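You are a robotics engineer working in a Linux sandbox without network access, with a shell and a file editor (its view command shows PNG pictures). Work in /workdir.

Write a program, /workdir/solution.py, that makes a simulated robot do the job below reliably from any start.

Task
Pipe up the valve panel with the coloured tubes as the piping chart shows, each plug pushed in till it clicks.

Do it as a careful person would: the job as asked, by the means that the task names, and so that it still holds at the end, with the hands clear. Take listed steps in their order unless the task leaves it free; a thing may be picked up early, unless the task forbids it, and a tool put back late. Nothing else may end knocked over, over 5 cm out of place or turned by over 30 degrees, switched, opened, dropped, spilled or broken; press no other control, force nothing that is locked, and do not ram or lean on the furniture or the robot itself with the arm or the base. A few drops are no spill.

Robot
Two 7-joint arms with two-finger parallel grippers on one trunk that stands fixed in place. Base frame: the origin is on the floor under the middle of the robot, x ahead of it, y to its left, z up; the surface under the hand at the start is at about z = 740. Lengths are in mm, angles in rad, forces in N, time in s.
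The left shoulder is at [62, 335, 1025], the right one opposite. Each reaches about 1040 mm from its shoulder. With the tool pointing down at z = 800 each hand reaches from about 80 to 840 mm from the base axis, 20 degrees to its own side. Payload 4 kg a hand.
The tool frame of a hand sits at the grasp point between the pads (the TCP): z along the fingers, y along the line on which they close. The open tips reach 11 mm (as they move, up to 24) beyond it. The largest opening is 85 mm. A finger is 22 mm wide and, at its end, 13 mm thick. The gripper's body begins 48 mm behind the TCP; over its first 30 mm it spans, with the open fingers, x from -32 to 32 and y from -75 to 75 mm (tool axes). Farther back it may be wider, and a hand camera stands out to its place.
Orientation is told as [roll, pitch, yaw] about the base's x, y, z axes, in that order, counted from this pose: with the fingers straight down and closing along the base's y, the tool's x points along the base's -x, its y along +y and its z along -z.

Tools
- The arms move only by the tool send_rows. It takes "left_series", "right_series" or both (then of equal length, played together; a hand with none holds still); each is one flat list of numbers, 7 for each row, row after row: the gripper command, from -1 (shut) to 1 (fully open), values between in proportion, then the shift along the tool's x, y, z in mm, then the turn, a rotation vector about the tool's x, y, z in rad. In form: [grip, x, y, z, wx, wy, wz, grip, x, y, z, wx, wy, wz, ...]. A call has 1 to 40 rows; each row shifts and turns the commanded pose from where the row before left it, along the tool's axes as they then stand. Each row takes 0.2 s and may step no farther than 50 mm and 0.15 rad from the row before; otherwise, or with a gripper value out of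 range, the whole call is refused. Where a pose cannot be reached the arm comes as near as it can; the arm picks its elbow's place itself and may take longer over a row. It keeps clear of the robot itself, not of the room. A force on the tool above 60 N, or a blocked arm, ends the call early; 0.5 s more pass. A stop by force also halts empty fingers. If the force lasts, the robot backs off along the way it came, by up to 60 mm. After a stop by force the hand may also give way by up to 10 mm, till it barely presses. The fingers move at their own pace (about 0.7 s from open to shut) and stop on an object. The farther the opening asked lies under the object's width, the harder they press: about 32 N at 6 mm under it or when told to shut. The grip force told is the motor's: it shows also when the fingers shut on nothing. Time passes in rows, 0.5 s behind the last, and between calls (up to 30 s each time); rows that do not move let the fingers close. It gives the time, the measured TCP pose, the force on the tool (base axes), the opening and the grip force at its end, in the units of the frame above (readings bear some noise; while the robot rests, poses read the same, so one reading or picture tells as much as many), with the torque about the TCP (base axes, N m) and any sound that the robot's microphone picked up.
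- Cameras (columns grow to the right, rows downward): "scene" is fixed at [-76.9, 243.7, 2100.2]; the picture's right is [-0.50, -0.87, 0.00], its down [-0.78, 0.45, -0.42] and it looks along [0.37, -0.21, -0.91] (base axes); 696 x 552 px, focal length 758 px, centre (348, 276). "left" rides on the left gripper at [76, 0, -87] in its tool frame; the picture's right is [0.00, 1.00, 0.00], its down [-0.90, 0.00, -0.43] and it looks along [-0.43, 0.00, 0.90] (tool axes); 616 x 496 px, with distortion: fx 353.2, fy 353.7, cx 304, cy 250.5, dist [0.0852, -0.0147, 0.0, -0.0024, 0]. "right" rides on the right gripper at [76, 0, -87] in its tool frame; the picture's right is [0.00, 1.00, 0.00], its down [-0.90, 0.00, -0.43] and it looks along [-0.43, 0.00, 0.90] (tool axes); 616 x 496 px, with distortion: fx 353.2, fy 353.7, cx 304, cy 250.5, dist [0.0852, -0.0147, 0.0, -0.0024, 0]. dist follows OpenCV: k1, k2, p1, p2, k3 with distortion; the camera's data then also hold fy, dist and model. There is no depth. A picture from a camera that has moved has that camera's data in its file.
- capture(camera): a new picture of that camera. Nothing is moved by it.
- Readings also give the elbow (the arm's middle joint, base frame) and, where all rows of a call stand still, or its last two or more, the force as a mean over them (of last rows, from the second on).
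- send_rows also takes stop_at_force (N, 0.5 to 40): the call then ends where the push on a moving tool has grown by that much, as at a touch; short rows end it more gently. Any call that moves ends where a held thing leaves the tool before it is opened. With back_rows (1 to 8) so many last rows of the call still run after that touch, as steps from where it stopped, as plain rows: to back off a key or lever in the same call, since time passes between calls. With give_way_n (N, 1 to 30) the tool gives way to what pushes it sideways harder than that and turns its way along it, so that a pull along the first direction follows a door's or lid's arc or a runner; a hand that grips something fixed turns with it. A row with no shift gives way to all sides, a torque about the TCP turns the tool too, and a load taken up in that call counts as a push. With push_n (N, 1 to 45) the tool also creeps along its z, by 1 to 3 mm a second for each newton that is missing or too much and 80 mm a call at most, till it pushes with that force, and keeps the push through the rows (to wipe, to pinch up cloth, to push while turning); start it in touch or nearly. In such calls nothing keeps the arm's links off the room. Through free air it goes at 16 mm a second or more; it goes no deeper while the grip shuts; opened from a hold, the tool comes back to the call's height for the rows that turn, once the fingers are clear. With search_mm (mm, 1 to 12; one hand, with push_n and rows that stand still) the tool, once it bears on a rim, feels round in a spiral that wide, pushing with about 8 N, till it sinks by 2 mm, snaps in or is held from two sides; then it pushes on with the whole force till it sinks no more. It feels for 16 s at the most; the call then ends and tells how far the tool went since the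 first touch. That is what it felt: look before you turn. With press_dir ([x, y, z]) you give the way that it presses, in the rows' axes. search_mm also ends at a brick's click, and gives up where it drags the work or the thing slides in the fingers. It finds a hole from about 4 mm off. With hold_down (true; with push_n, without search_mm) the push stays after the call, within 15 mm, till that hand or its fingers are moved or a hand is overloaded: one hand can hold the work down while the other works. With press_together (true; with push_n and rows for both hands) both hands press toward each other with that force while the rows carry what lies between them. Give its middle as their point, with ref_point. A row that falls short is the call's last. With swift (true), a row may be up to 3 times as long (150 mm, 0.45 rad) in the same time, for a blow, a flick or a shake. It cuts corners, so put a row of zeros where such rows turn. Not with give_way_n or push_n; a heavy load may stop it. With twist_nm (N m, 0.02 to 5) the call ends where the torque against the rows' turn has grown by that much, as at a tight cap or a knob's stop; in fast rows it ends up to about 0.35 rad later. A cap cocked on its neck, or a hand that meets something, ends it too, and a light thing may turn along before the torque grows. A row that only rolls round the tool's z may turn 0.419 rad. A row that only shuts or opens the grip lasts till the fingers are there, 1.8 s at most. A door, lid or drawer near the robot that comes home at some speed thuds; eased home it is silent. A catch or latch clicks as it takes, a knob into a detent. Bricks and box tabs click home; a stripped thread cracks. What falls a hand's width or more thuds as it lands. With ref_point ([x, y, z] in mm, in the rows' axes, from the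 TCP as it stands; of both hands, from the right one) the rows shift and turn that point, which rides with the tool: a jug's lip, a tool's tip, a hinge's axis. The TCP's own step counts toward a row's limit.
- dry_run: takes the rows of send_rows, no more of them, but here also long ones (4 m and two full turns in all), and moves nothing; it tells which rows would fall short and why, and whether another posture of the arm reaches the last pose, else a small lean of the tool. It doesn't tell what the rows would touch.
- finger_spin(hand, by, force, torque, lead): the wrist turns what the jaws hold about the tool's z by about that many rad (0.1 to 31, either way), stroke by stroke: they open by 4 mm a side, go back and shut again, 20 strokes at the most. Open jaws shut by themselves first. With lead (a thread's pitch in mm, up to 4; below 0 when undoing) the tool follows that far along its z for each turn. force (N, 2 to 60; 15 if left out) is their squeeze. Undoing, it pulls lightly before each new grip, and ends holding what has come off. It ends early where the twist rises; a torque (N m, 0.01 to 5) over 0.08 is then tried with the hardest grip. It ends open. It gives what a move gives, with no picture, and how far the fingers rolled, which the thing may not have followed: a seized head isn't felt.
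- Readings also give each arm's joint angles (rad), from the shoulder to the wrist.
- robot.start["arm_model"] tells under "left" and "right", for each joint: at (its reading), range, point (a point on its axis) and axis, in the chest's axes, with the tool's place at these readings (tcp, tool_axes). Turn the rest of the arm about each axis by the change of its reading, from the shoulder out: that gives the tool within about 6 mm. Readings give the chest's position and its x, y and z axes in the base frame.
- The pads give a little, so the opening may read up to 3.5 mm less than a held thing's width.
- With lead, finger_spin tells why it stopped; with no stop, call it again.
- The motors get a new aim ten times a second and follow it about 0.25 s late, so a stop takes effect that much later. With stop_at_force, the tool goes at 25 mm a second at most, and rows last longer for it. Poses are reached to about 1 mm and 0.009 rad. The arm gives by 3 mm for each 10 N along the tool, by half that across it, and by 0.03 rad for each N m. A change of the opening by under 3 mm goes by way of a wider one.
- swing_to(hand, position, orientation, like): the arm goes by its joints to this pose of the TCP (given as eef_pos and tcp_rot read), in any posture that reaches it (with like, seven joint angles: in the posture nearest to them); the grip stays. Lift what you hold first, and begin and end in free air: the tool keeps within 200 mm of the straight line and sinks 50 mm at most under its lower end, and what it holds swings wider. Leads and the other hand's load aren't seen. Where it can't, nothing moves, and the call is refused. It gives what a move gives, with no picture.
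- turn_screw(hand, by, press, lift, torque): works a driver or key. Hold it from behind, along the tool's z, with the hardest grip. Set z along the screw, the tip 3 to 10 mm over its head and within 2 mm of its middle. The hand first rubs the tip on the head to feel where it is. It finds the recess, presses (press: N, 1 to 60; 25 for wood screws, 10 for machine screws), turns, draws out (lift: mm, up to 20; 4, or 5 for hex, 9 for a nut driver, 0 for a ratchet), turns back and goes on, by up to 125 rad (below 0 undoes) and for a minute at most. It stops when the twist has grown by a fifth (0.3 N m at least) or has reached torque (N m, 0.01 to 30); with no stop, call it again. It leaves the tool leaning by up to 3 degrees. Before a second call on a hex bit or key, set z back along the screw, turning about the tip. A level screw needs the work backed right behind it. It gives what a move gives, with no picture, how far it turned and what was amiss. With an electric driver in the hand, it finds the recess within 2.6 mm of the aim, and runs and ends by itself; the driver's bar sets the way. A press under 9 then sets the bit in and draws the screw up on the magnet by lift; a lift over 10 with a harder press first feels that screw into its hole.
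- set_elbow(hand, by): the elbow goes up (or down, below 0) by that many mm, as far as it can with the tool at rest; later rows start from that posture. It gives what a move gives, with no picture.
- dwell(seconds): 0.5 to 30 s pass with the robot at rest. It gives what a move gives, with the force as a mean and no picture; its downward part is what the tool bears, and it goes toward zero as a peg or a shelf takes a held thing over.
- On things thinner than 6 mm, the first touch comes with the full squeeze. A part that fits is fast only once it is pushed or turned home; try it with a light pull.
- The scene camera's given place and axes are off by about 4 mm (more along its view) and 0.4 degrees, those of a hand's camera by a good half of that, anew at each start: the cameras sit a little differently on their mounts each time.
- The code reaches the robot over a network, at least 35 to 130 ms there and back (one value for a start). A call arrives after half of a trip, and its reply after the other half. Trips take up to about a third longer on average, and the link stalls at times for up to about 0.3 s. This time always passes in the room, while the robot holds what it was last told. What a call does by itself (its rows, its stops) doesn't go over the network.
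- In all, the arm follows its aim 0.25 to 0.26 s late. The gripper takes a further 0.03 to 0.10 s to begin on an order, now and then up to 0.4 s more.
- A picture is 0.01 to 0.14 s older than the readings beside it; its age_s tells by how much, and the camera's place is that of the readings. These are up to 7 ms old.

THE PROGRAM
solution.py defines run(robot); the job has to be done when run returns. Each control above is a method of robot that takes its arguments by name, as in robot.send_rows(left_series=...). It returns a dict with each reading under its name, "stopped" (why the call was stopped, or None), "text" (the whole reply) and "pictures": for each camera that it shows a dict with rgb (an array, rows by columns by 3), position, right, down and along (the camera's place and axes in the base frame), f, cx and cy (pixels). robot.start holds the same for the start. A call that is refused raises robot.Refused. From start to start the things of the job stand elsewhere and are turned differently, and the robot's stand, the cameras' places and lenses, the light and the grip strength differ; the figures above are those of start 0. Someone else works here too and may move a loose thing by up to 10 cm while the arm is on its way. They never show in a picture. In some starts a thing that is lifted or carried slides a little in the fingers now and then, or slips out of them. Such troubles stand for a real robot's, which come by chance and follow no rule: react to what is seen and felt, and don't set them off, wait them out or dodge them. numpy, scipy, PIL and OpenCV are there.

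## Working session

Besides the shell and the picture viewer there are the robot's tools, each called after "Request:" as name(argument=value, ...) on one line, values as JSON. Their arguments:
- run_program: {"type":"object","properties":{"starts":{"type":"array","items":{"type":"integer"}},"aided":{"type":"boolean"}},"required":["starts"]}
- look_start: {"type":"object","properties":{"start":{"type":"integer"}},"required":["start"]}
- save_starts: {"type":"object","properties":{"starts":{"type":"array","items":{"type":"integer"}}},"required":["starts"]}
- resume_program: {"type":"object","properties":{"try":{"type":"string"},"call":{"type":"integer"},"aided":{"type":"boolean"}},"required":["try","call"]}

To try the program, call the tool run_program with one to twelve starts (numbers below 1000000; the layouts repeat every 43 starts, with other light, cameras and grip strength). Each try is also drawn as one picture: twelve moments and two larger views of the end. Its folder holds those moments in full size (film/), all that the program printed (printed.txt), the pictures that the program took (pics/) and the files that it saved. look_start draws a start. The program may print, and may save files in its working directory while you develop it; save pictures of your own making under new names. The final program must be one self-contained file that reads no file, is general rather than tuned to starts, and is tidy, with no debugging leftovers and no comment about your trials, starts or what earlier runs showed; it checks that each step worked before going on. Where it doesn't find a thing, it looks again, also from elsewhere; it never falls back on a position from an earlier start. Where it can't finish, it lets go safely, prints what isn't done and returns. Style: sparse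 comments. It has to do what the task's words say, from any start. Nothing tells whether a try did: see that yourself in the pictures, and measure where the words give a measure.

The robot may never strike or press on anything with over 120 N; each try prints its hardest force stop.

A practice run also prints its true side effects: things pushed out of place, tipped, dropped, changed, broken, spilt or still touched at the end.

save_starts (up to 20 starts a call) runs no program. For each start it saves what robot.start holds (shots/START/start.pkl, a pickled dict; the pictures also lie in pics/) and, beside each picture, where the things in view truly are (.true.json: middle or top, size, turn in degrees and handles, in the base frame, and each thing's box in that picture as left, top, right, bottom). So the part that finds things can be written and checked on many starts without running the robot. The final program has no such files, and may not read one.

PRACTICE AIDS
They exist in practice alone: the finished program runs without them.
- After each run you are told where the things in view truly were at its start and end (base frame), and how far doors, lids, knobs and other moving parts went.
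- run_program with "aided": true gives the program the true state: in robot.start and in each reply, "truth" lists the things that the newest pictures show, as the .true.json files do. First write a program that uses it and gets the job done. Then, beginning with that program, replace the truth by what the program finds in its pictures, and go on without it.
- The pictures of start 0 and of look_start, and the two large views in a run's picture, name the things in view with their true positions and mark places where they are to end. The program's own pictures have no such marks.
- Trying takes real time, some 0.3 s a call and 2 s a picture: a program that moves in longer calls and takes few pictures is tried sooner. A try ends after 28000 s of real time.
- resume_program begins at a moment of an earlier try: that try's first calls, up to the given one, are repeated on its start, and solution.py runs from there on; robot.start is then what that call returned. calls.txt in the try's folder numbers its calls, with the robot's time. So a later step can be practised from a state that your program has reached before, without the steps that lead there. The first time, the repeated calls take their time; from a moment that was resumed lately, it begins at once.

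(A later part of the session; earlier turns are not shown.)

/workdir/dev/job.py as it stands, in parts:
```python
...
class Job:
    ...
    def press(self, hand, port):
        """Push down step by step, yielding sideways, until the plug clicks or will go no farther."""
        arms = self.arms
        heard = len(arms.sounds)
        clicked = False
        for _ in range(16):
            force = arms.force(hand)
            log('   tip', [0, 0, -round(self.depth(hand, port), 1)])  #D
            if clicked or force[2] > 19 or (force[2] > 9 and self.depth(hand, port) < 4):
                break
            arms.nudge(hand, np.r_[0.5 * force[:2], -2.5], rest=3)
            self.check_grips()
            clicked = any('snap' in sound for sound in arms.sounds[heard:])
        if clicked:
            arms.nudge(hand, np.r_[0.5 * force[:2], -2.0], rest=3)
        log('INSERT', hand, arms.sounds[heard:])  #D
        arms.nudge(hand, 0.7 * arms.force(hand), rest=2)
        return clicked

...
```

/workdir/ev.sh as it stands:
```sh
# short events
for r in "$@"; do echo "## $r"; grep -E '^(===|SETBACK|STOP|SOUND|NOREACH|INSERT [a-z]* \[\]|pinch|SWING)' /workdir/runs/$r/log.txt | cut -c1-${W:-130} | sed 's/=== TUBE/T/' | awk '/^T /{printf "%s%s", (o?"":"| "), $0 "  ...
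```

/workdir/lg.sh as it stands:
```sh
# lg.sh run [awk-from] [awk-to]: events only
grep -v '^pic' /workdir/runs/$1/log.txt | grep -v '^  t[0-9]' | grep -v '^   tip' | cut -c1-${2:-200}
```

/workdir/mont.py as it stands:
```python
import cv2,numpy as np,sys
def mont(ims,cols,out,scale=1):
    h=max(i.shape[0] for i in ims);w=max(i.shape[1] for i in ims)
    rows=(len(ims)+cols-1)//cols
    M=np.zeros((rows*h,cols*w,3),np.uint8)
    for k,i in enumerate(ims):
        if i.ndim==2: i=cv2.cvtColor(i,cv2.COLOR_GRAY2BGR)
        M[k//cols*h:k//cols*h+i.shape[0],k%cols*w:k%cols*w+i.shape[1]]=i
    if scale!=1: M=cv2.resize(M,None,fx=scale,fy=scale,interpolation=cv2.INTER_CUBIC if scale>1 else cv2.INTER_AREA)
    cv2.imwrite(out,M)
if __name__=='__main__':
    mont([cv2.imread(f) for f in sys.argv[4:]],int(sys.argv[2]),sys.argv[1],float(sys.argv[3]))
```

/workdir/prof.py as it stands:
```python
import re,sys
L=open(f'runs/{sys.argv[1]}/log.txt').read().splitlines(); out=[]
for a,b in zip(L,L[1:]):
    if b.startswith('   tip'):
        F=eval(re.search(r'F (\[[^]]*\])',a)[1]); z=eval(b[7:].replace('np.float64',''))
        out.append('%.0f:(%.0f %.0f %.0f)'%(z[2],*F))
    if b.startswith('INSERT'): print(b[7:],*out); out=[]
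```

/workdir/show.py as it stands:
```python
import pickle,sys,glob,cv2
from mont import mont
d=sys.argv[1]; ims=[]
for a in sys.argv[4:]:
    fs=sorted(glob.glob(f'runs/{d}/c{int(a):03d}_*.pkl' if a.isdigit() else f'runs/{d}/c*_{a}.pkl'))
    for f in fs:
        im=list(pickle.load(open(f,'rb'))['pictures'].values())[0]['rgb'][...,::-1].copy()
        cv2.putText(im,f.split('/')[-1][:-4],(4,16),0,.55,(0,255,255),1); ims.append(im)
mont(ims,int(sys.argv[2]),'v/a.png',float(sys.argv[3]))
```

Request:
run_program(starts=[11,13,2,3,4], aided=true)

```text
start 11: the program ran to its end; ended at 889 s after 727 calls; force stops 0; side effects: none; picture: runs/019_start11/film.png
truly, at the start (base frame, mm): yellow tube middle [368.0, -49.0, 743.0]; yellow plug middle [363.0, 94.0, 746.0], turned -106.0 degrees; yellow plug middle [372.0, -193.0, 746.0], turned -119.0 degrees; yellow tube middle [400.0, 118.0, 743.0]; yellow plug middle [408.0, 261.0, 746.0], turned -111.0 degrees; yellow plug middle [392.0, -25.0, 746.0], turned -124.0 degrees; blue tube middle [434.0, -40.0, 743.0]; blue plug middle [428.0, 103.0, 746.0], turned -127.0 degrees; blue plug middle [440.0, -184.0, 746.0], turned -65.0 degrees; blue tube middle [476.0, 141.0, 743.0]; blue plug middle [500.0, 283.0, 746.0], turned -139.0 degrees; blue plug middle [453.0, 0.0, 746.0], turned -77.0 degrees; red tube middle [574.0, -134.0, 743.0]; red plug middle [574.0, 9.0, 746.0], turned 66.0 degrees; red plug middle [581.0, -278.0, 746.0], turned 159.0 degrees; red tube middle [548.0, -15.0, 743.0]
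truly, at the end (base frame, mm): yellow tube middle [662.0, 69.0, 819.0]; yellow plug middle [709.0, 73.0, 793.0], turned -79.0 degrees; yellow plug middle [618.0, 130.0, 793.0], turned -95.0 degrees; yellow tube middle [683.0, 69.0, 836.0]; yellow plug middle [710.0, 129.0, 793.0], turned -79.0 degrees; yellow plug middle [617.0, 74.0, 793.0], turned -99.0 degrees; blue tube middle [681.0, -43.0, 836.0]; blue plug middle [616.0, -38.0, 793.0], turned 72.0 degrees; blue plug middle [709.0, 17.0, 793.0], turned 99.0 degrees; blue tube middle [660.0, -44.0, 820.0]; blue plug middle [708.0, -39.0, 793.0], turned -80.0 degrees; blue plug middle [616.0, 18.0, 793.0], turned -103.0 degrees; red tube middle [668.0, -189.0, 829.0]; red plug middle [614.0, -150.0, 793.0], turned 69.0 degrees; red plug middle [707.0, -151.0, 793.0], turned 100.0 degrees; red tube middle [669.0, -132.0, 825.0]

start 13: the program ran to its end; ended at 794 s after 695 calls; force stops 0; side effects: none; picture: runs/019_start13/film.png
truly, at the start (base frame, mm): yellow tube middle [265.0, -96.0, 743.0]; yellow plug middle [268.0, 47.0, 746.0], turned -72.0 degrees; yellow plug middle [281.0, -239.0, 746.0], turned -163.0 degrees; yellow tube middle [270.0, -2.0, 743.0]; yellow plug middle [238.0, 138.0, 746.0], turned -86.0 degrees; yellow plug middle [310.0, -140.0, 746.0], turned -169.0 degrees; blue tube middle [315.0, -141.0, 743.0]; blue plug middle [309.0, 3.0, 746.0], turned 121.0 degrees; blue plug middle [321.0, -284.0, 746.0], turned 33.0 degrees; blue tube middle [354.0, 28.0, 743.0]; blue plug middle [345.0, 171.0, 746.0], turned 170.0 degrees; blue plug middle [363.0, -116.0, 746.0], turned 13.0 degrees; red tube middle [371.0, -121.0, 743.0]; red plug middle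 [372.0, 23.0, 746.0], turned 65.0 degrees; red plug middle [368.0, -264.0, 746.0], turned 118.0 degrees; red tube middle [407.0, -3.0, 743.0]
truly, at the end (base frame, mm): yellow tube middle [554.0, 36.0, 821.0]; yellow plug middle [509.0, 99.0, 793.0], turned 88.0 degrees; yellow plug middle [600.0, 40.0, 793.0], turned 97.0 degrees; yellow tube middle [574.0, 36.0, 832.0]; yellow plug middle [602.0, 96.0, 793.0], turned -82.0 degrees; yellow plug middle [507.0, 43.0, 793.0], turned -96.0 degrees; blue tube middle [569.0, -76.0, 832.0]; blue plug middle [598.0, -16.0, 793.0], turned -83.0 degrees; blue plug middle [503.0, -69.0, 793.0], turned -104.0 degrees; blue tube middle [548.0, -76.0, 820.0]; blue plug middle [596.0, -72.0, 793.0], turned -82.0 degrees; blue plug middle [505.0, -13.0, 793.0], turned -100.0 degrees; red tube middle [554.0, -165.0, 831.0]; red plug middle [501.0, -125.0, 793.0], turned 69.0 degrees; red plug middle [594.0, -128.0, 793.0], turned 98.0 degrees; red tube middle [553.0, -221.0, 829.0]

start 2: the program ran to its end; ended at 1065 s after 996 calls; force stops 0; side effects: none; picture: runs/019_start2/film.png
truly, at the start (base frame, mm): yellow tube middle [352.0, -108.0, 743.0]; yellow plug middle [355.0, 35.0, 746.0], turned -109.0 degrees; yellow plug middle [349.0, -251.0, 746.0], turned -122.0 degrees; yellow tube middle [397.0, 41.0, 743.0]; yellow plug middle [407.0, 185.0, 746.0], turned -52.0 degrees; yellow plug middle [389.0, -102.0, 746.0], turned -142.0 degrees; blue tube middle [473.0, -56.0, 746.0]; blue plug middle [406.0, 71.0, 747.0], turned 24.0 degrees; blue plug middle [532.0, -186.0, 746.0], turned -157.0 degrees; blue tube middle [449.0, 89.0, 744.0]; blue plug middle [448.0, 232.0, 746.0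], turned -96.0 degrees; blue plug middle [449.0, -55.0, 747.0], turned -91.0 degrees; red tube middle [465.0, -35.0, 743.0]; red plug middle [480.0, 108.0, 746.0], turned -28.0 degrees; red plug middle [446.0, -177.0, 746.0], turned -129.0 degrees; red tube middle [551.0, 86.0, 743.0]
truly, at the end (base frame, mm): yellow tube middle [669.0, 65.0, 834.0]; yellow plug middle [695.0, 125.0, 793.0], turned -81.0 degrees; yellow plug middle [602.0, 69.0, 793.0], turned -99.0 degrees; yellow tube middle [648.0, 64.0, 819.0]; yellow plug middle [695.0, 69.0, 793.0], turned -79.0 degrees; yellow plug middle [603.0, 125.0, 793.0], turned -95.0 degrees; blue tube middle [668.0, -47.0, 838.0]; blue plug middle [603.0, -43.0, 793.0], turned 134.0 degrees; blue plug middle [695.0, 13.0, 793.0], turned 40.0 degrees; blue tube middle [648.0, -48.0, 819.0]; blue plug middle [695.0, -43.0, 793.0], turned -79.0 degrees; blue plug middle [603.0, 13.0, 793.0], turned -101.0 degrees; red tube middle [660.0, -190.0, 818.0]; red plug middle [695.0, -155.0, 793.0], turned -78.0 degrees; red plug middle [602.0, -155.0, 793.0], turned -91.0 degrees; red tube middle [657.0, -137.0, 828.0]

start 3: the program ran to its end; ended at 886 s after 785 calls; force stops 0; side effects: none; picture: runs/019_start3/film.png
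truly, at the start (base frame, mm): yellow tube middle [304.0, -8.0, 743.0]; yellow plug middle [307.0, 135.0, 746.0], turned -109.0 degrees; yellow plug middle [300.0, -152.0, 746.0], turned -122.0 degrees; yellow tube middle [346.0, 163.0, 743.0]; yellow plug middle [347.0, 307.0, 746.0], turned 63.0 degrees; yellow plug middle [337.0, 20.0, 746.0], turned -175.0 degrees; blue tube middle [377.0, -67.0, 743.0]; blue plug middle [387.0, 76.0, 746.0], turned -133.0 degrees; blue plug middle [368.0, -210.0, 746.0], turned -71.0 degrees; blue tube middle [354.0, 39.0, 743.0]; blue plug middle [372.0, 182.0, 746.0], turned -130.0 degrees; blue plug middle [336.0, -103.0, 746.0], turned -95.0 degrees; red tube middle [464.0, -88.0, 743.0]; red plug middle [429.0, 51.0, 746.0], turned -88.0 degrees; red plug middle [499.0, -228.0, 746.0], turned -108.0 degrees; red tube middle [465.0, 96.0, 743.0]
truly, at the end (base frame, mm): yellow tube middle [611.0, 167.0, 831.0]; yellow plug middle [634.0, 226.0, 793.0], turned -66.0 degrees; yellow plug middle [542.0, 169.0, 793.0], turned -89.0 degrees; yellow tube middle [590.0, 164.0, 820.0]; yellow plug middle [635.0, 170.0, 793.0], turned -79.0 degrees; yellow plug middle [542.0, 225.0, 793.0], turned -90.0 degrees; blue tube middle [587.0, 51.0, 824.0]; blue plug middle [636.0, 58.0, 793.0], turned -92.0 degrees; blue plug middle [544.0, 113.0, 793.0], turned -92.0 degrees; blue tube middle [604.0, 51.0, 828.0]; blue plug middle [544.0, 57.0, 793.0], turned 102.0 degrees; blue plug middle [636.0, 114.0, 793.0], turned 100.0 degrees; red tube middle [603.0, -92.0, 829.0]; red plug middle [546.0, -55.0, 793.0], turned 53.0 degrees; red plug middle [638.0, -54.0, 793.0], turned 134.0 degrees; red tube middle [600.0, -36.0, 828.0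]

start 4: the program ran to its end; ended at 883 s after 745 calls; force stops 0; side effects: none; picture: runs/019_start4/film.png
truly, at the start (base frame, mm): yellow tube middle [260.0, 3.0, 743.0]; yellow plug middle [254.0, 147.0, 746.0], turned -106.0 degrees; yellow plug middle [265.0, -140.0, 746.0], turned -119.0 degrees; yellow tube middle [307.0, 67.0, 743.0]; yellow plug middle [309.0, 211.0, 746.0], turned -108.0 degrees; yellow plug middle [305.0, -76.0, 746.0], turned -122.0 degrees; blue tube middle [328.0, -12.0, 743.0]; blue plug middle [318.0, 131.0, 746.0], turned -125.0 degrees; blue plug middle [338.0, -155.0, 746.0], turned -63.0 degrees; blue tube middle [379.0, 163.0, 743.0]; blue plug middle [399.0, 305.0, 746.0], turned -122.0 degrees; blue plug middle [361.0, 21.0, 746.0], turned -63.0 degrees; red tube middle [395.0, 59.0, 743.0]; red plug middle [418.0, 200.0, 746.0], turned 4.0 degrees; red plug middle [391.0, -84.0, 746.0], turned 166.0 degrees; red tube middle [443.0, 119.0, 743.0]
truly, at the end (base frame, mm): yellow tube middle [557.0, 73.0, 831.0]; yellow plug middle [581.0, 133.0, 793.0], turned -80.0 degrees; yellow plug middle [489.0, 76.0, 793.0], turned -92.0 degrees; yellow tube middle [535.0, 72.0, 819.0]; yellow plug middle [582.0, 77.0, 793.0], turned -80.0 degrees; yellow plug middle [489.0, 132.0, 793.0], turned -89.0 degrees; blue tube middle [557.0, -40.0, 836.0]; blue plug middle [491.0, -36.0, 793.0], turned 82.0 degrees; blue plug middle [582.0, 21.0, 793.0], turned 100.0 degrees; blue tube middle [537.0, -41.0, 821.0]; blue plug middle [490.0, 20.0, 793.0], turned 85.0 degrees; blue plug middle [583.0, -35.0, 793.0], turned 101.0 degrees; red tube middle [548.0, -185.0, 826.0]; red plug middle [585.0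, -147.0, 793.0], turned -77.0 degrees; red plug middle [493.0, -148.0, 793.0], turned -111.0 degrees; red tube middle [547.0, -129.0, 826.0]
```

```bash
cd /workdir; sh ev.sh 019_start11 019_start13 019_start2 019_start3 019_start4
```

```text
## 019_start11
| T 6 red t78 | T 5 red t210 | 
pinch [545.55, 88.4, 746.5] 3.0 shift [-34.44, 44.88, 0.0]
| T 3 blue t385 | T 4 blue t511 | T 1 yellow t636 | T 2 yellow t758 | 
## 019_start13
| T 6 red t86 | T 5 red t201 | T 3 blue t318 | T 4 blue t428 | T 1 yellow t545 | T 2 yellow t656 | 
INSERT left []

## 019_start2
| T 6 red t73 | 
INSERT right []
INSERT right []
INSERT right []
INSERT right []
INSERT right []
INSERT right []
SETBACK t259 the plug does not click in [23.6, 13.3]
SOUND t290 heard: pop
| T 5 red t388 | 
SETBACK t414 the fingers came down on something [13.7, 24.4]
pinch [570.65, 187.07, 746.5] 3.2 shift [-63.13, -3.79, 0.0]
| T 3 blue t579 | T 4 blue t706 | T 1 yellow t824 | T 2 yellow t939 | 
## 019_start3
| T 6 red t73 | T 5 red t188 | 
pinch [467.05, 198.47, 746.5] 2.9 shift [-52.18, -13.3, 0.0]
| T 3 blue t338 | T 4 blue t448 | 
SOUND t515 heard: thud
SETBACK t515 the right hand has no plug [14.7, 0.0]
NOREACH right [456.0, 174.0, 944.0] [-6.0, 45.0] right hand would fall short: row 1 (row 1: the arm would meet the other arm; shor
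NOREACH right [500.0, -420.0, 1080.0] [-20.0, 25.0] right hand would fall short: row 3, 4, 5, 6, 7 (row 3: the arm would meet the 
INSERT right []
| T 1 yellow t648 | T 2 yellow t762 | 
## 019_start4
| T 6 red t77 | T 5 red t205 | T 3 blue t337 | T 4 blue t462 | T 1 yellow t590 | 
INSERT right []
| T 2 yellow t736 | 
```

```bash
cd /workdir && sed -i "s/-round(self.depth(hand, port), 1)/-round(float(self.depth(hand, port)), 1)/" dev/job.py; g(){ grep -E '^(===|gauge|INSERT|SETBACK|pic c.*_[gb]$)' runs/$1/log.txt | sed -n "/TUBE $2/,/TUBE $3/p" | sed 's/^pic c\([0-9]*\).*/\1/' | awk '/^[0-9]/{printf "%s ",$0; next}1' | tr -d '[],' | cut -c1-175; }; g 019_start2 6 5; python3 prof.py 019_start2 | sed -n 2,7p
```

```text
=== TUBE 6 red t73
024 025 026 gauge tip 2.38 -1.31 16.47 grip 0.0 0.37 27.49 turn 1 1.4 -2.9 1 -0.2 0.3 5 0.88 0.83 0.0 0.75 TRUE 0.4 0.5 -2.0 tilt 2
027 028 gauge tip -0.82 0.47 8.35 grip -0.96 -1.51 26.81 turn 1 1.5 -4.0 1 -0.2 0.4 5 0.86 0.83 0.0 0.63 TRUE 0.7 -0.3 -1.8 tilt 2
INSERT left 'heard: snap'
029 030 031 gauge tip -8.34 2.58 17.07 grip 5.99 -1.25 19.9 turn 11 -2.3 1.2 1 1.9 0.4 1 0.89 0.78 0.47 0.66 TRUE 2.6 -0.3 -3.2 tilt 33
032 033 gauge tip -1.4 1.36 8.28 grip 5.15 -0.57 19.64 turn 12 -2.6 0.8 5 1.9 0.4 1 0.88 0.84 0.21 0.58 TRUE 3.2 -1.4 -2.8 tilt 23
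INSERT right 
034 035 gauge tip -0.0 1.91 11.69 grip 5.22 0.43 18.54 turn 12 -1.6 1.1 5 1.9 0.4 1 0.87 0.89 0.31 0.6 TRUE 3.7 -1.9 -2.2 tilt 22
INSERT right 
036 037 gauge tip 0.99 0.44 13.04 grip 6.24 0.95 19.46 turn 12 -3.3 0.3 5 1.9 0.4 1 0.88 0.88 0.38 0.53 TRUE 3.7 -2.5 -1.5 tilt 20
INSERT right 
038 039 gauge tip 3.56 -5.32 -4.2 grip 1.25 -4.24 21.25 turn 7 4.9 1.7 5 1.5 0.7 1 0.93 0.57 0.0 0.17 TRUE 1.5 3.2 -3.3 tilt 18
040 041 gauge tip -1.25 2.58 10.86 grip 2.75 -2.3 21.46 turn 12 2.6 0.8 5 1.9 0.3 1 0.93 0.82 0.07 0.67 TRUE 3.0 0.4 -2.4 tilt 18
042 043 gauge tip 1.17 0.56 9.28 grip 4.5 -1.78 21.76 turn 12 0.6 0.6 5 1.9 0.4 1 0.92 0.81 0.38 0.66 TRUE 2.7 0.3 -2.8 tilt 17
INSERT right 
044 045 gauge tip -1.51 2.67 15.42 grip 5.26 0.46 20.22 turn 12 -1.4 2.2 5 1.9 0.4 1 0.92 0.84 0.43 0.64 TRUE 3.4 -0.8 -1.9 tilt 17
046 047 gauge tip -0.17 2.22 8.54 grip 6.6 2.78 20.33 turn 12 -5.4 0.1 5 1.9 0.4 1 0.85 0.82 0.29 0.43 TRUE 3.0 -3.3 -2.0 tilt 17
048 049 gauge tip -0.11 -4.43 9.08 grip 4.57 -1.67 21.2 turn 12 -1.3 0.2 5 1.9 0.4 1 0.92 0.82 0.34 0.66 TRUE 2.7 0.3 -2.6 tilt 18
INSERT right 
050 051 gauge tip -1.0 1.23 13.32 grip 5.63 0.3 20.32 turn 12 -1.6 -0.1 5 1.9 0.4 1 0.91 0.84 0.44 0.61 TRUE 2.7 -1.2 -1.8 tilt 18
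INSERT right 
SETBACK t259 the plug does not click in 23.6 13.3
059 060 061 gauge tip -0.01 -2.19 11.0 grip 1.69 0.05 28.19 turn 0 0.8 -1.8 1 -1.2 1.2 5 0.87 0.82 0.4 0.71 TRUE -0.2 1.4 -1.5 tilt 3
062 063 gauge tip 0.39 -0.13 9.17 grip 2.47 0.93 29.34 turn 0 0.1 -1.0 1 -1.2 1.2 5 0.87 0.78 0.46 0.65 TRUE -0.6 1.3 -1.7 tilt 3
INSERT left 'heard: snap'
064 065 066 gauge tip -1.0 -2.28 14.9 grip 3.26 -1.42 25.18 turn 1 -1.3 -0.0 1 1.6 -1.7 1 0.87 0.78 0.69 0.67 TRUE -0.2 1.2 -0.4 tilt 1
067 068 gauge tip -0.52 1.0 9.64 grip 3.0 0.26 24.67 turn 2 2.4 1.4 1 1.5 -1.7 1 0.89 0.86 0.61 0.62 TRUE -0.7 -0.1 -1.1 tilt 1
INSERT right 'heard: snap'
=== TUBE 5 red t388
right [] 0:(-0 0 -0) -0:(-0 0 3) -1:(0 -1 5) -2:(1 -1 7) -2:(1 -1 10)
right [] 1:(0 -0 0) 0:(1 0 5) 1:(0 -1 8) -2:(4 -0 8) -2:(-3 -1 14)
right [] -2:(-1 1 1) -3:(0 1 4) -4:(-2 0 8) -4:(-2 -0 10) -5:(-0 -0 13) -4:(-1 -1 16) -6:(-1 -0 18) -7:(-2 -0 20)
right [] -0:(-0 -1 2) -0:(-1 -1 6) -0:(-1 -0 9) -0:(-1 -0 13)
right [] 1:(-1 0 3) 0:(-1 -0 6) 0:(-1 -0 10)
right [] 0:(0 -1 3) 0:(-1 0 6) -0:(-2 -0 9)
```

```bash
cd /workdir && sh lg.sh 019_start2 150 | sed -n 2,9p; python3 show.py 019_start2 3 0.75 23 26 30 31 32 33
```

```text
=== TUBE 6 red t73
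plugs [0.0, 0.3, 481, 109, 92] [0.0, 0.5, 447, -178, 268] [inf, 0.0, 526, -55, 260]
close [479.67, 107.58, 746.5] 89.63 [0.95, 0.76] cost 0.0 TRUE [0.3, 0.4, -0.5] tilt 90
touch -0.81
hanging [493.49, 81.31, 837.14] tilt 12 [0.71, 0.82] [0.0, 0.59] TRUE [2.5, 1.7, -2.1] tilt 10
hanging [489.06, 36.38, 836.33] tilt 2 [0.57, 0.8] [0.0, 0.76] TRUE [-4.1, 4.6, -0.3] tilt 2
hanging [487.4, 53.27, 834.71] tilt 3 [0.6, 0.83] [0.0, 0.76] TRUE [-3.4, 4.7, 0.3] tilt 4
hanging [499.87, 40.93, 834.81] tilt 44 [0.68, 0.77] [0.0, 0.71] TRUE [-2.9, 2.1, 1.2] tilt 1
```

View /workdir/v/a.png

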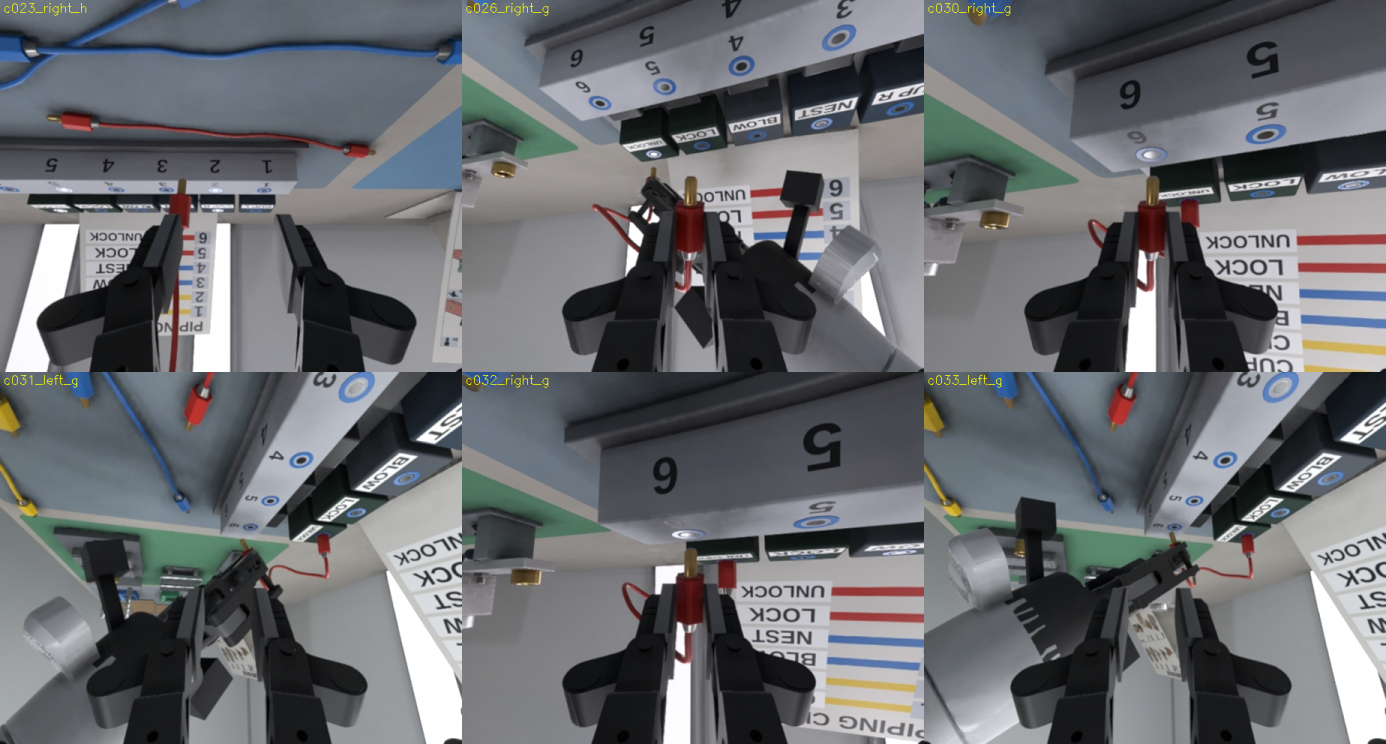

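```bash
cd /workdir && ls && ls dev && wc -l dev/*.py && cat dev/build.sh 2>/dev/null; cat build.sh 2>/dev/null; cat dev/core.py dev/dbg.py dev/view.py
```

```text
__pycache__
build.sh
cam.py
dev
dev_018
ed.py
ev.sh
kin.py
lf.sh
lg.sh
lib0.py
mont.py
moved.py
off.py
pics
prof.py
runs
shots
show.py
solution.py
start0
t1.py
t2.py
t3.py
t4.py
t5.py
t6.py
t7.py
t8.py
v
core.py
dbg.py
e1.py
e2.py
job.py
panel.py
plugs.py
view.py
  149 dev/core.py
   38 dev/dbg.py
   41 dev/e1.py
   26 dev/e2.py
  573 dev/job.py
   83 dev/panel.py
  141 dev/plugs.py
   60 dev/view.py
 1111 total
cd /workdir; cat dev/core.py dev/dbg.py dev/view.py dev/panel.py dev/plugs.py dev/job.py > solution.py; python3 -m py_compile solution.py
import numpy as np
import cv2
from scipy import ndimage, optimize
from scipy.spatial.transform import Rotation

UP = np.array([0.0, 0.0, 1.0])
DOWNWARD = np.diag([-1.0, 1.0, -1.0])
SLANT = np.radians(45)
MID_YAW = {'left': np.radians(-205), 'right': np.radians(-120)}
OTHER = {'left': 'right', 'right': 'left'}


def unit(v):
    return np.asarray(v, float) / np.linalg.norm(v)


def wrap(angle):
    return (angle + np.pi) % (2 * np.pi) - np.pi


def rotation(vector):
    return Rotation.from_rotvec(vector).as_matrix()


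def rotvec(matrix):
    return Rotation.from_matrix(matrix).as_rotvec()


def heading(angle):
    return np.array([np.cos(angle), np.sin(angle), 0.0])


def leaning(yaw, tilt):
    """Tool axes; with tilt > 0 the fingers point toward yaw and the camera is underneath."""
    return rotation(UP * yaw) @ rotation([0, -tilt, 0]) @ DOWNWARD


def lean_of(axes, hand):
    """Yaw and tilt of tool axes, the yaw counted within the span that the hand's wrist can turn through."""
    yaw = np.arctan2(-axes[0, 1], axes[1, 1])
    return MID_YAW[hand] + wrap(yaw - MID_YAW[hand]), np.arctan2(axes[:, 2] @ heading(yaw), -axes[2, 2])


def sweep(hand, poses):
    """Key poses that lead from the first pose through the others, turning the way the wrist allows."""
    keys = []
    for (p0, axes0), (p1, axes1) in zip(poses, poses[1:]):
        a, b = np.array(lean_of(axes0, hand)), np.array(lean_of(axes1, hand))
        n = int(np.ceil(max(1, abs(b - a).max() / 0.5)))
        keys += [(p0 + (p1 - p0) * i / n, leaning(*(a + (b - a) * i / n))) for i in range(1, n)] + [(p1, axes1)]
    return keys


def aligned(axes, pin, direction):
    """The tool axes turned as little as possible so that pin (tool frame) points along direction."""
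    now = axes @ pin
    hinge = np.cross(now, direction)
    return rotation(hinge / max(np.linalg.norm(hinge), 1e-9) * np.arccos(np.clip(now @ direction, -1, 1))) @ axes


class Arms:
    def __init__(self, robot):
        self.robot = robot
        self.state = robot.start
        self.gap = {hand: self.opening(hand) for hand in OTHER}
        self.sounds = []

    def call(self, tool, **arguments):
        self.state = getattr(self.robot, tool)(**arguments)
        self.sounds += [line for line in self.state['text'].splitlines() if line.startswith('heard')]
        return self.state

    def pose(self, hand):
        turn = Rotation.from_euler('xyz', self.state[hand + '_tcp_rot']).as_matrix()
        return np.array(self.state[hand + '_eef_pos']), turn @ DOWNWARD

    def opening(self, hand):
        return self.state[hand + '_opening']

    def force(self, hand):
        return np.array(self.state.get(hand + '_mean force', self.state[hand + '_wrist_force']))

    def row(self, hand, shift=(0, 0, 0), turn=(0, 0, 0)):
        return [float(v) for v in (min(1, self.gap[hand] / 42.5 - 1), *shift, *turn)]

    def plan(self, paths, step, turn):
        """Rows that lead one hand or both through their poses in step, easing in and out."""
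        legs = {}
        for hand, poses in paths.items():
            keys = [self.pose(hand)] + sweep(hand, [self.pose(hand)] + list(poses))
            cost = [max(np.linalg.norm(b[0] - a[0]) / step, np.linalg.norm(rotvec(a[1].T @ b[1])) / turn, 1e-3)
                    for a, b in zip(keys, keys[1:])]
            legs[hand] = keys, np.r_[0, np.cumsum(cost)]
        longest = max(marks[-1] for _, marks in legs.values())
        n = int(np.ceil(longest)) + (4 if longest > 1 else 0)
        pace = np.minimum(1, np.minimum(np.arange(n) + 0.5, n - 0.5 - np.arange(n)) / 4)
        series = {}
        for hand, (keys, marks) in legs.items():
            here, series[hand + '_series'] = keys[0], []
            for at in np.cumsum(pace) / pace.sum() * marks[-1]:
                i = min(np.searchsorted(marks, at), len(keys) - 1)
                f = (at - marks[i - 1]) / (marks[i] - marks[i - 1])
                (p0, a0), (p1, a1) = keys[i - 1], keys[i]
                p, axes = p0 + (p1 - p0) * f, a0 @ rotation(rotvec(a0.T @ a1) * f)
                series[hand + '_series'] += self.row(hand, here[1].T @ (p - here[0]), rotvec(here[1].T @ axes))
                here = p, axes
        return series

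    def can_reach(self, **paths):
        try:
            self.dry = self.robot.dry_run(**self.plan(paths, 90, 0.35))['text']  #D
            return 'every row is in reach' in self.dry  #D
            return 'every row is in reach' in self.robot.dry_run(**self.plan(paths, 90, 0.35))['text']
        except self.robot.Refused as refusal:
            self.dry = str(refusal)  #D
            return False

    def move(self, step=36.0, **paths):
        """Move if the whole way is in reach; tell whether the hands have arrived."""
        if not self.can_reach(**paths):
            return False
        series = self.plan(paths, step, min(0.125, step / 220))
        for i in range(0, max(map(len, series.values())), 280):
            if self.call('send_rows', **{name: rows[i:i + 280] for name, rows in series.items()})['stopped']:
                return False
        return all(self.is_at(hand, *poses[-1]) for hand, poses in paths.items())

    def is_at(self, hand, p, axes):
        here = self.pose(hand)
        return np.linalg.norm(here[0] - p) < 10 and np.linalg.norm(rotvec(here[1].T @ axes)) < 0.06

    def nudge(self, hand, shift, rows=1, rest=0, **options):
        step = self.pose(hand)[1].T @ np.asarray(shift, float) / rows
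        return self.call('send_rows', **{hand + '_series': self.row(hand, step) * rows + self.row(hand) * rest}, **options)

    def set_gap(self, hand, gap):
        self.gap[hand] = gap
        self.call('send_rows', **{hand + '_series': self.row(hand)})

    def rest(self, seconds=0.5):
        self.call('dwell', seconds=seconds)

    def swing(self, hand, p, axes, like):
        angles = Rotation.from_matrix(axes @ DOWNWARD).as_euler('xyz')
        try:
            self.call('swing_to', hand=hand, position=p.tolist(), orientation=angles.tolist(), like=like)
        except self.robot.Refused:
            return False
        return self.is_at(hand, p, axes)


import pickle
LOG = open('log.txt', 'w')
def log(*a):
    print(*[np.round(x, 2).tolist() if isinstance(x, (np.ndarray, float)) else x for x in a], file=LOG, flush=True)
_call = Arms.call
def _logged(self, tool, **k):
    r = _call(self, tool, **k)
    self.ncall = getattr(self, 'ncall', 0) + 1
    hands = [h for h in ('left', 'right') if h + '_series' in k or k.get('hand') == h] or ['left', 'right']
    extra = [l for l in r['text'].splitlines() if not l.startswith(('left', 'right', 'chest', 'clock'))]
    if r['stopped'] and 'as much as was asked' not in r['stopped']: log('STOP t%.0f' % r['clock'], r['stopped'][:160])
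    if 'heard' in r['text'] and 'snap' not in r['text']: log('SOUND t%.0f' % r['clock'], *[l for l in extra if 'heard' in l])
    if tool == 'dwell': hands = hands[:1]
    for h in hands:
        log('  t%.1f' % r['clock'], h[0], r[h + '_eef_pos'], np.degrees(lean_of(self.pose(h)[1], h)).round().astype(int).tolist(),
            'F', r.get(h + '_mean force', r[h + '_wrist_force']), 'o', r[h + '_opening'], 'q', np.round(r[h + '_joint angles'], 1).tolist(), 'ez', round(r[h + '_elbow'][2]), *extra)
    return r
Arms.call = _logged
_reach = Arms.can_reach
def _lreach(self, **paths):
    ok = _reach(self, **paths)
    if not ok: log('NOREACH', *[x for h, p in paths.items() for x in (h, p[-1][0].round(), np.degrees(lean_of(p[-1][1], h)).round())], self.dry[:150])
    return ok
Arms.can_reach = _lreach
NPIC = [0]
def cap(A, c, tag='', **extra):
    r = A.robot.capture(camera=c); NPIC[0] += 1
    name = f'c{NPIC[0]:03d}_{c}_{tag}'
    pickle.dump(dict(r, state={k: v for k, v in A.state.items() if k not in ('pictures', 'truth')}, **extra), open(name + '.pkl', 'wb'))
    log('pic', name); A.truth = r.get('truth', [])
    return r
def truly(A, p):
    T = [t for t in A.truth if 'plug' in t['name']]
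    if not T: return ''
    t = min(T, key=lambda t: np.linalg.norm(t['centre'] - p))
    return 'TRUE %s tilt %s' % (np.round(t['centre'] - p, 1).tolist(), t.get('tilt'))


FINGER_ROW = 275


class View:
    """One hand-camera picture; mount is the camera's correction, a shift and a turn in its own axes."""

    def __init__(self, picture, mount=np.zeros(6), white=np.ones(3)):
        self.rgb = (picture['rgb'] / white).astype(np.float32)
        u, _, v = np.linalg.svd(np.column_stack([picture['right'], picture['down'], picture['along']]))
        self.given = np.array(picture['position'], float), u @ v
        self.focal = np.array([picture['f'], picture.get('fy', picture['f'])])
        self.centre = np.array([picture['cx'], picture['cy']], float)
        self.lens = np.array(picture.get('dist', np.zeros(5)), float)
        self.remount(mount)

    def remount(self, mount):
        self.eye = self.given[0] + self.given[1] @ mount[:3]
        self.axes = self.given[1] @ rotation(mount[3:])

    def project(self, points):
        c = (points - self.eye) @ self.axes
        depth = np.maximum(c[..., 2], 1e-3)
        x, y = np.clip(c[..., 0] / depth, -1.5, 1.5), np.clip(c[..., 1] / depth, -1.5, 1.5)
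        k1, k2, p1, p2, k3 = self.lens
        r = x * x + y * y
        g = 1 + r * (k1 + r * (k2 + r * k3))
        bent = np.stack([x * g + 2 * p1 * x * y + p2 * (r + 2 * x * x), y * g + p1 * (r + 2 * y * y) + 2 * p2 * x * y], -1)
        return bent * self.focal + self.centre

    def sample(self, image, points, outside=0.0):
        """The image's values where the points project."""
        pixels = self.project(points)
        return ndimage.map_coordinates(image, [pixels[..., 1], pixels[..., 0]], order=1, cval=outside)

    def rays(self, pixels):
        x = cv2.undistortPoints(((pixels - self.centre) / self.focal).reshape(-1, 1, 2), np.eye(3), self.lens)[:, 0]
        d = np.c_[x, np.ones(len(x))] @ self.axes.T
        return d / np.linalg.norm(d, axis=1)[:, None]

    def likeness(self, colour):
        """Per pixel, from 0 to 1, how well it matches a tube colour or the pins' brass."""
        r, g, b = np.moveaxis(self.rgb, 2, 0)
        value, low, high = {
            'red': lambda: ((r - np.maximum(g, b)) / (r + 20), 0.22, 0.42),
            'blue': lambda: (np.minimum(b - r, 2.5 * (b - g)) / (b + 20), 0.33, 0.48),
            'yellow': lambda: (np.minimum(g - b, 2 * (r - b)) / (r + 20), 0.2, 0.42),
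            'brass': lambda: (np.minimum(r - b, 1.6 * (g - b)) / (r + 20), 0.16, 0.34),
        }[colour]()
        return np.clip((value - low) / (high - low), 0, 1)

    def blueness(self):
        r, g, b = np.moveaxis(self.rgb, 2, 0)
        return (b - r) / (r + g + b + 60)


def plane(x0, x1, y0, y1, z, step=1.0):
    x, y = np.meshgrid(np.arange(x0, x1, step), np.arange(y0, y1, step), indexing='ij')
    return np.stack([x, y, np.full_like(x, z)], -1)
```

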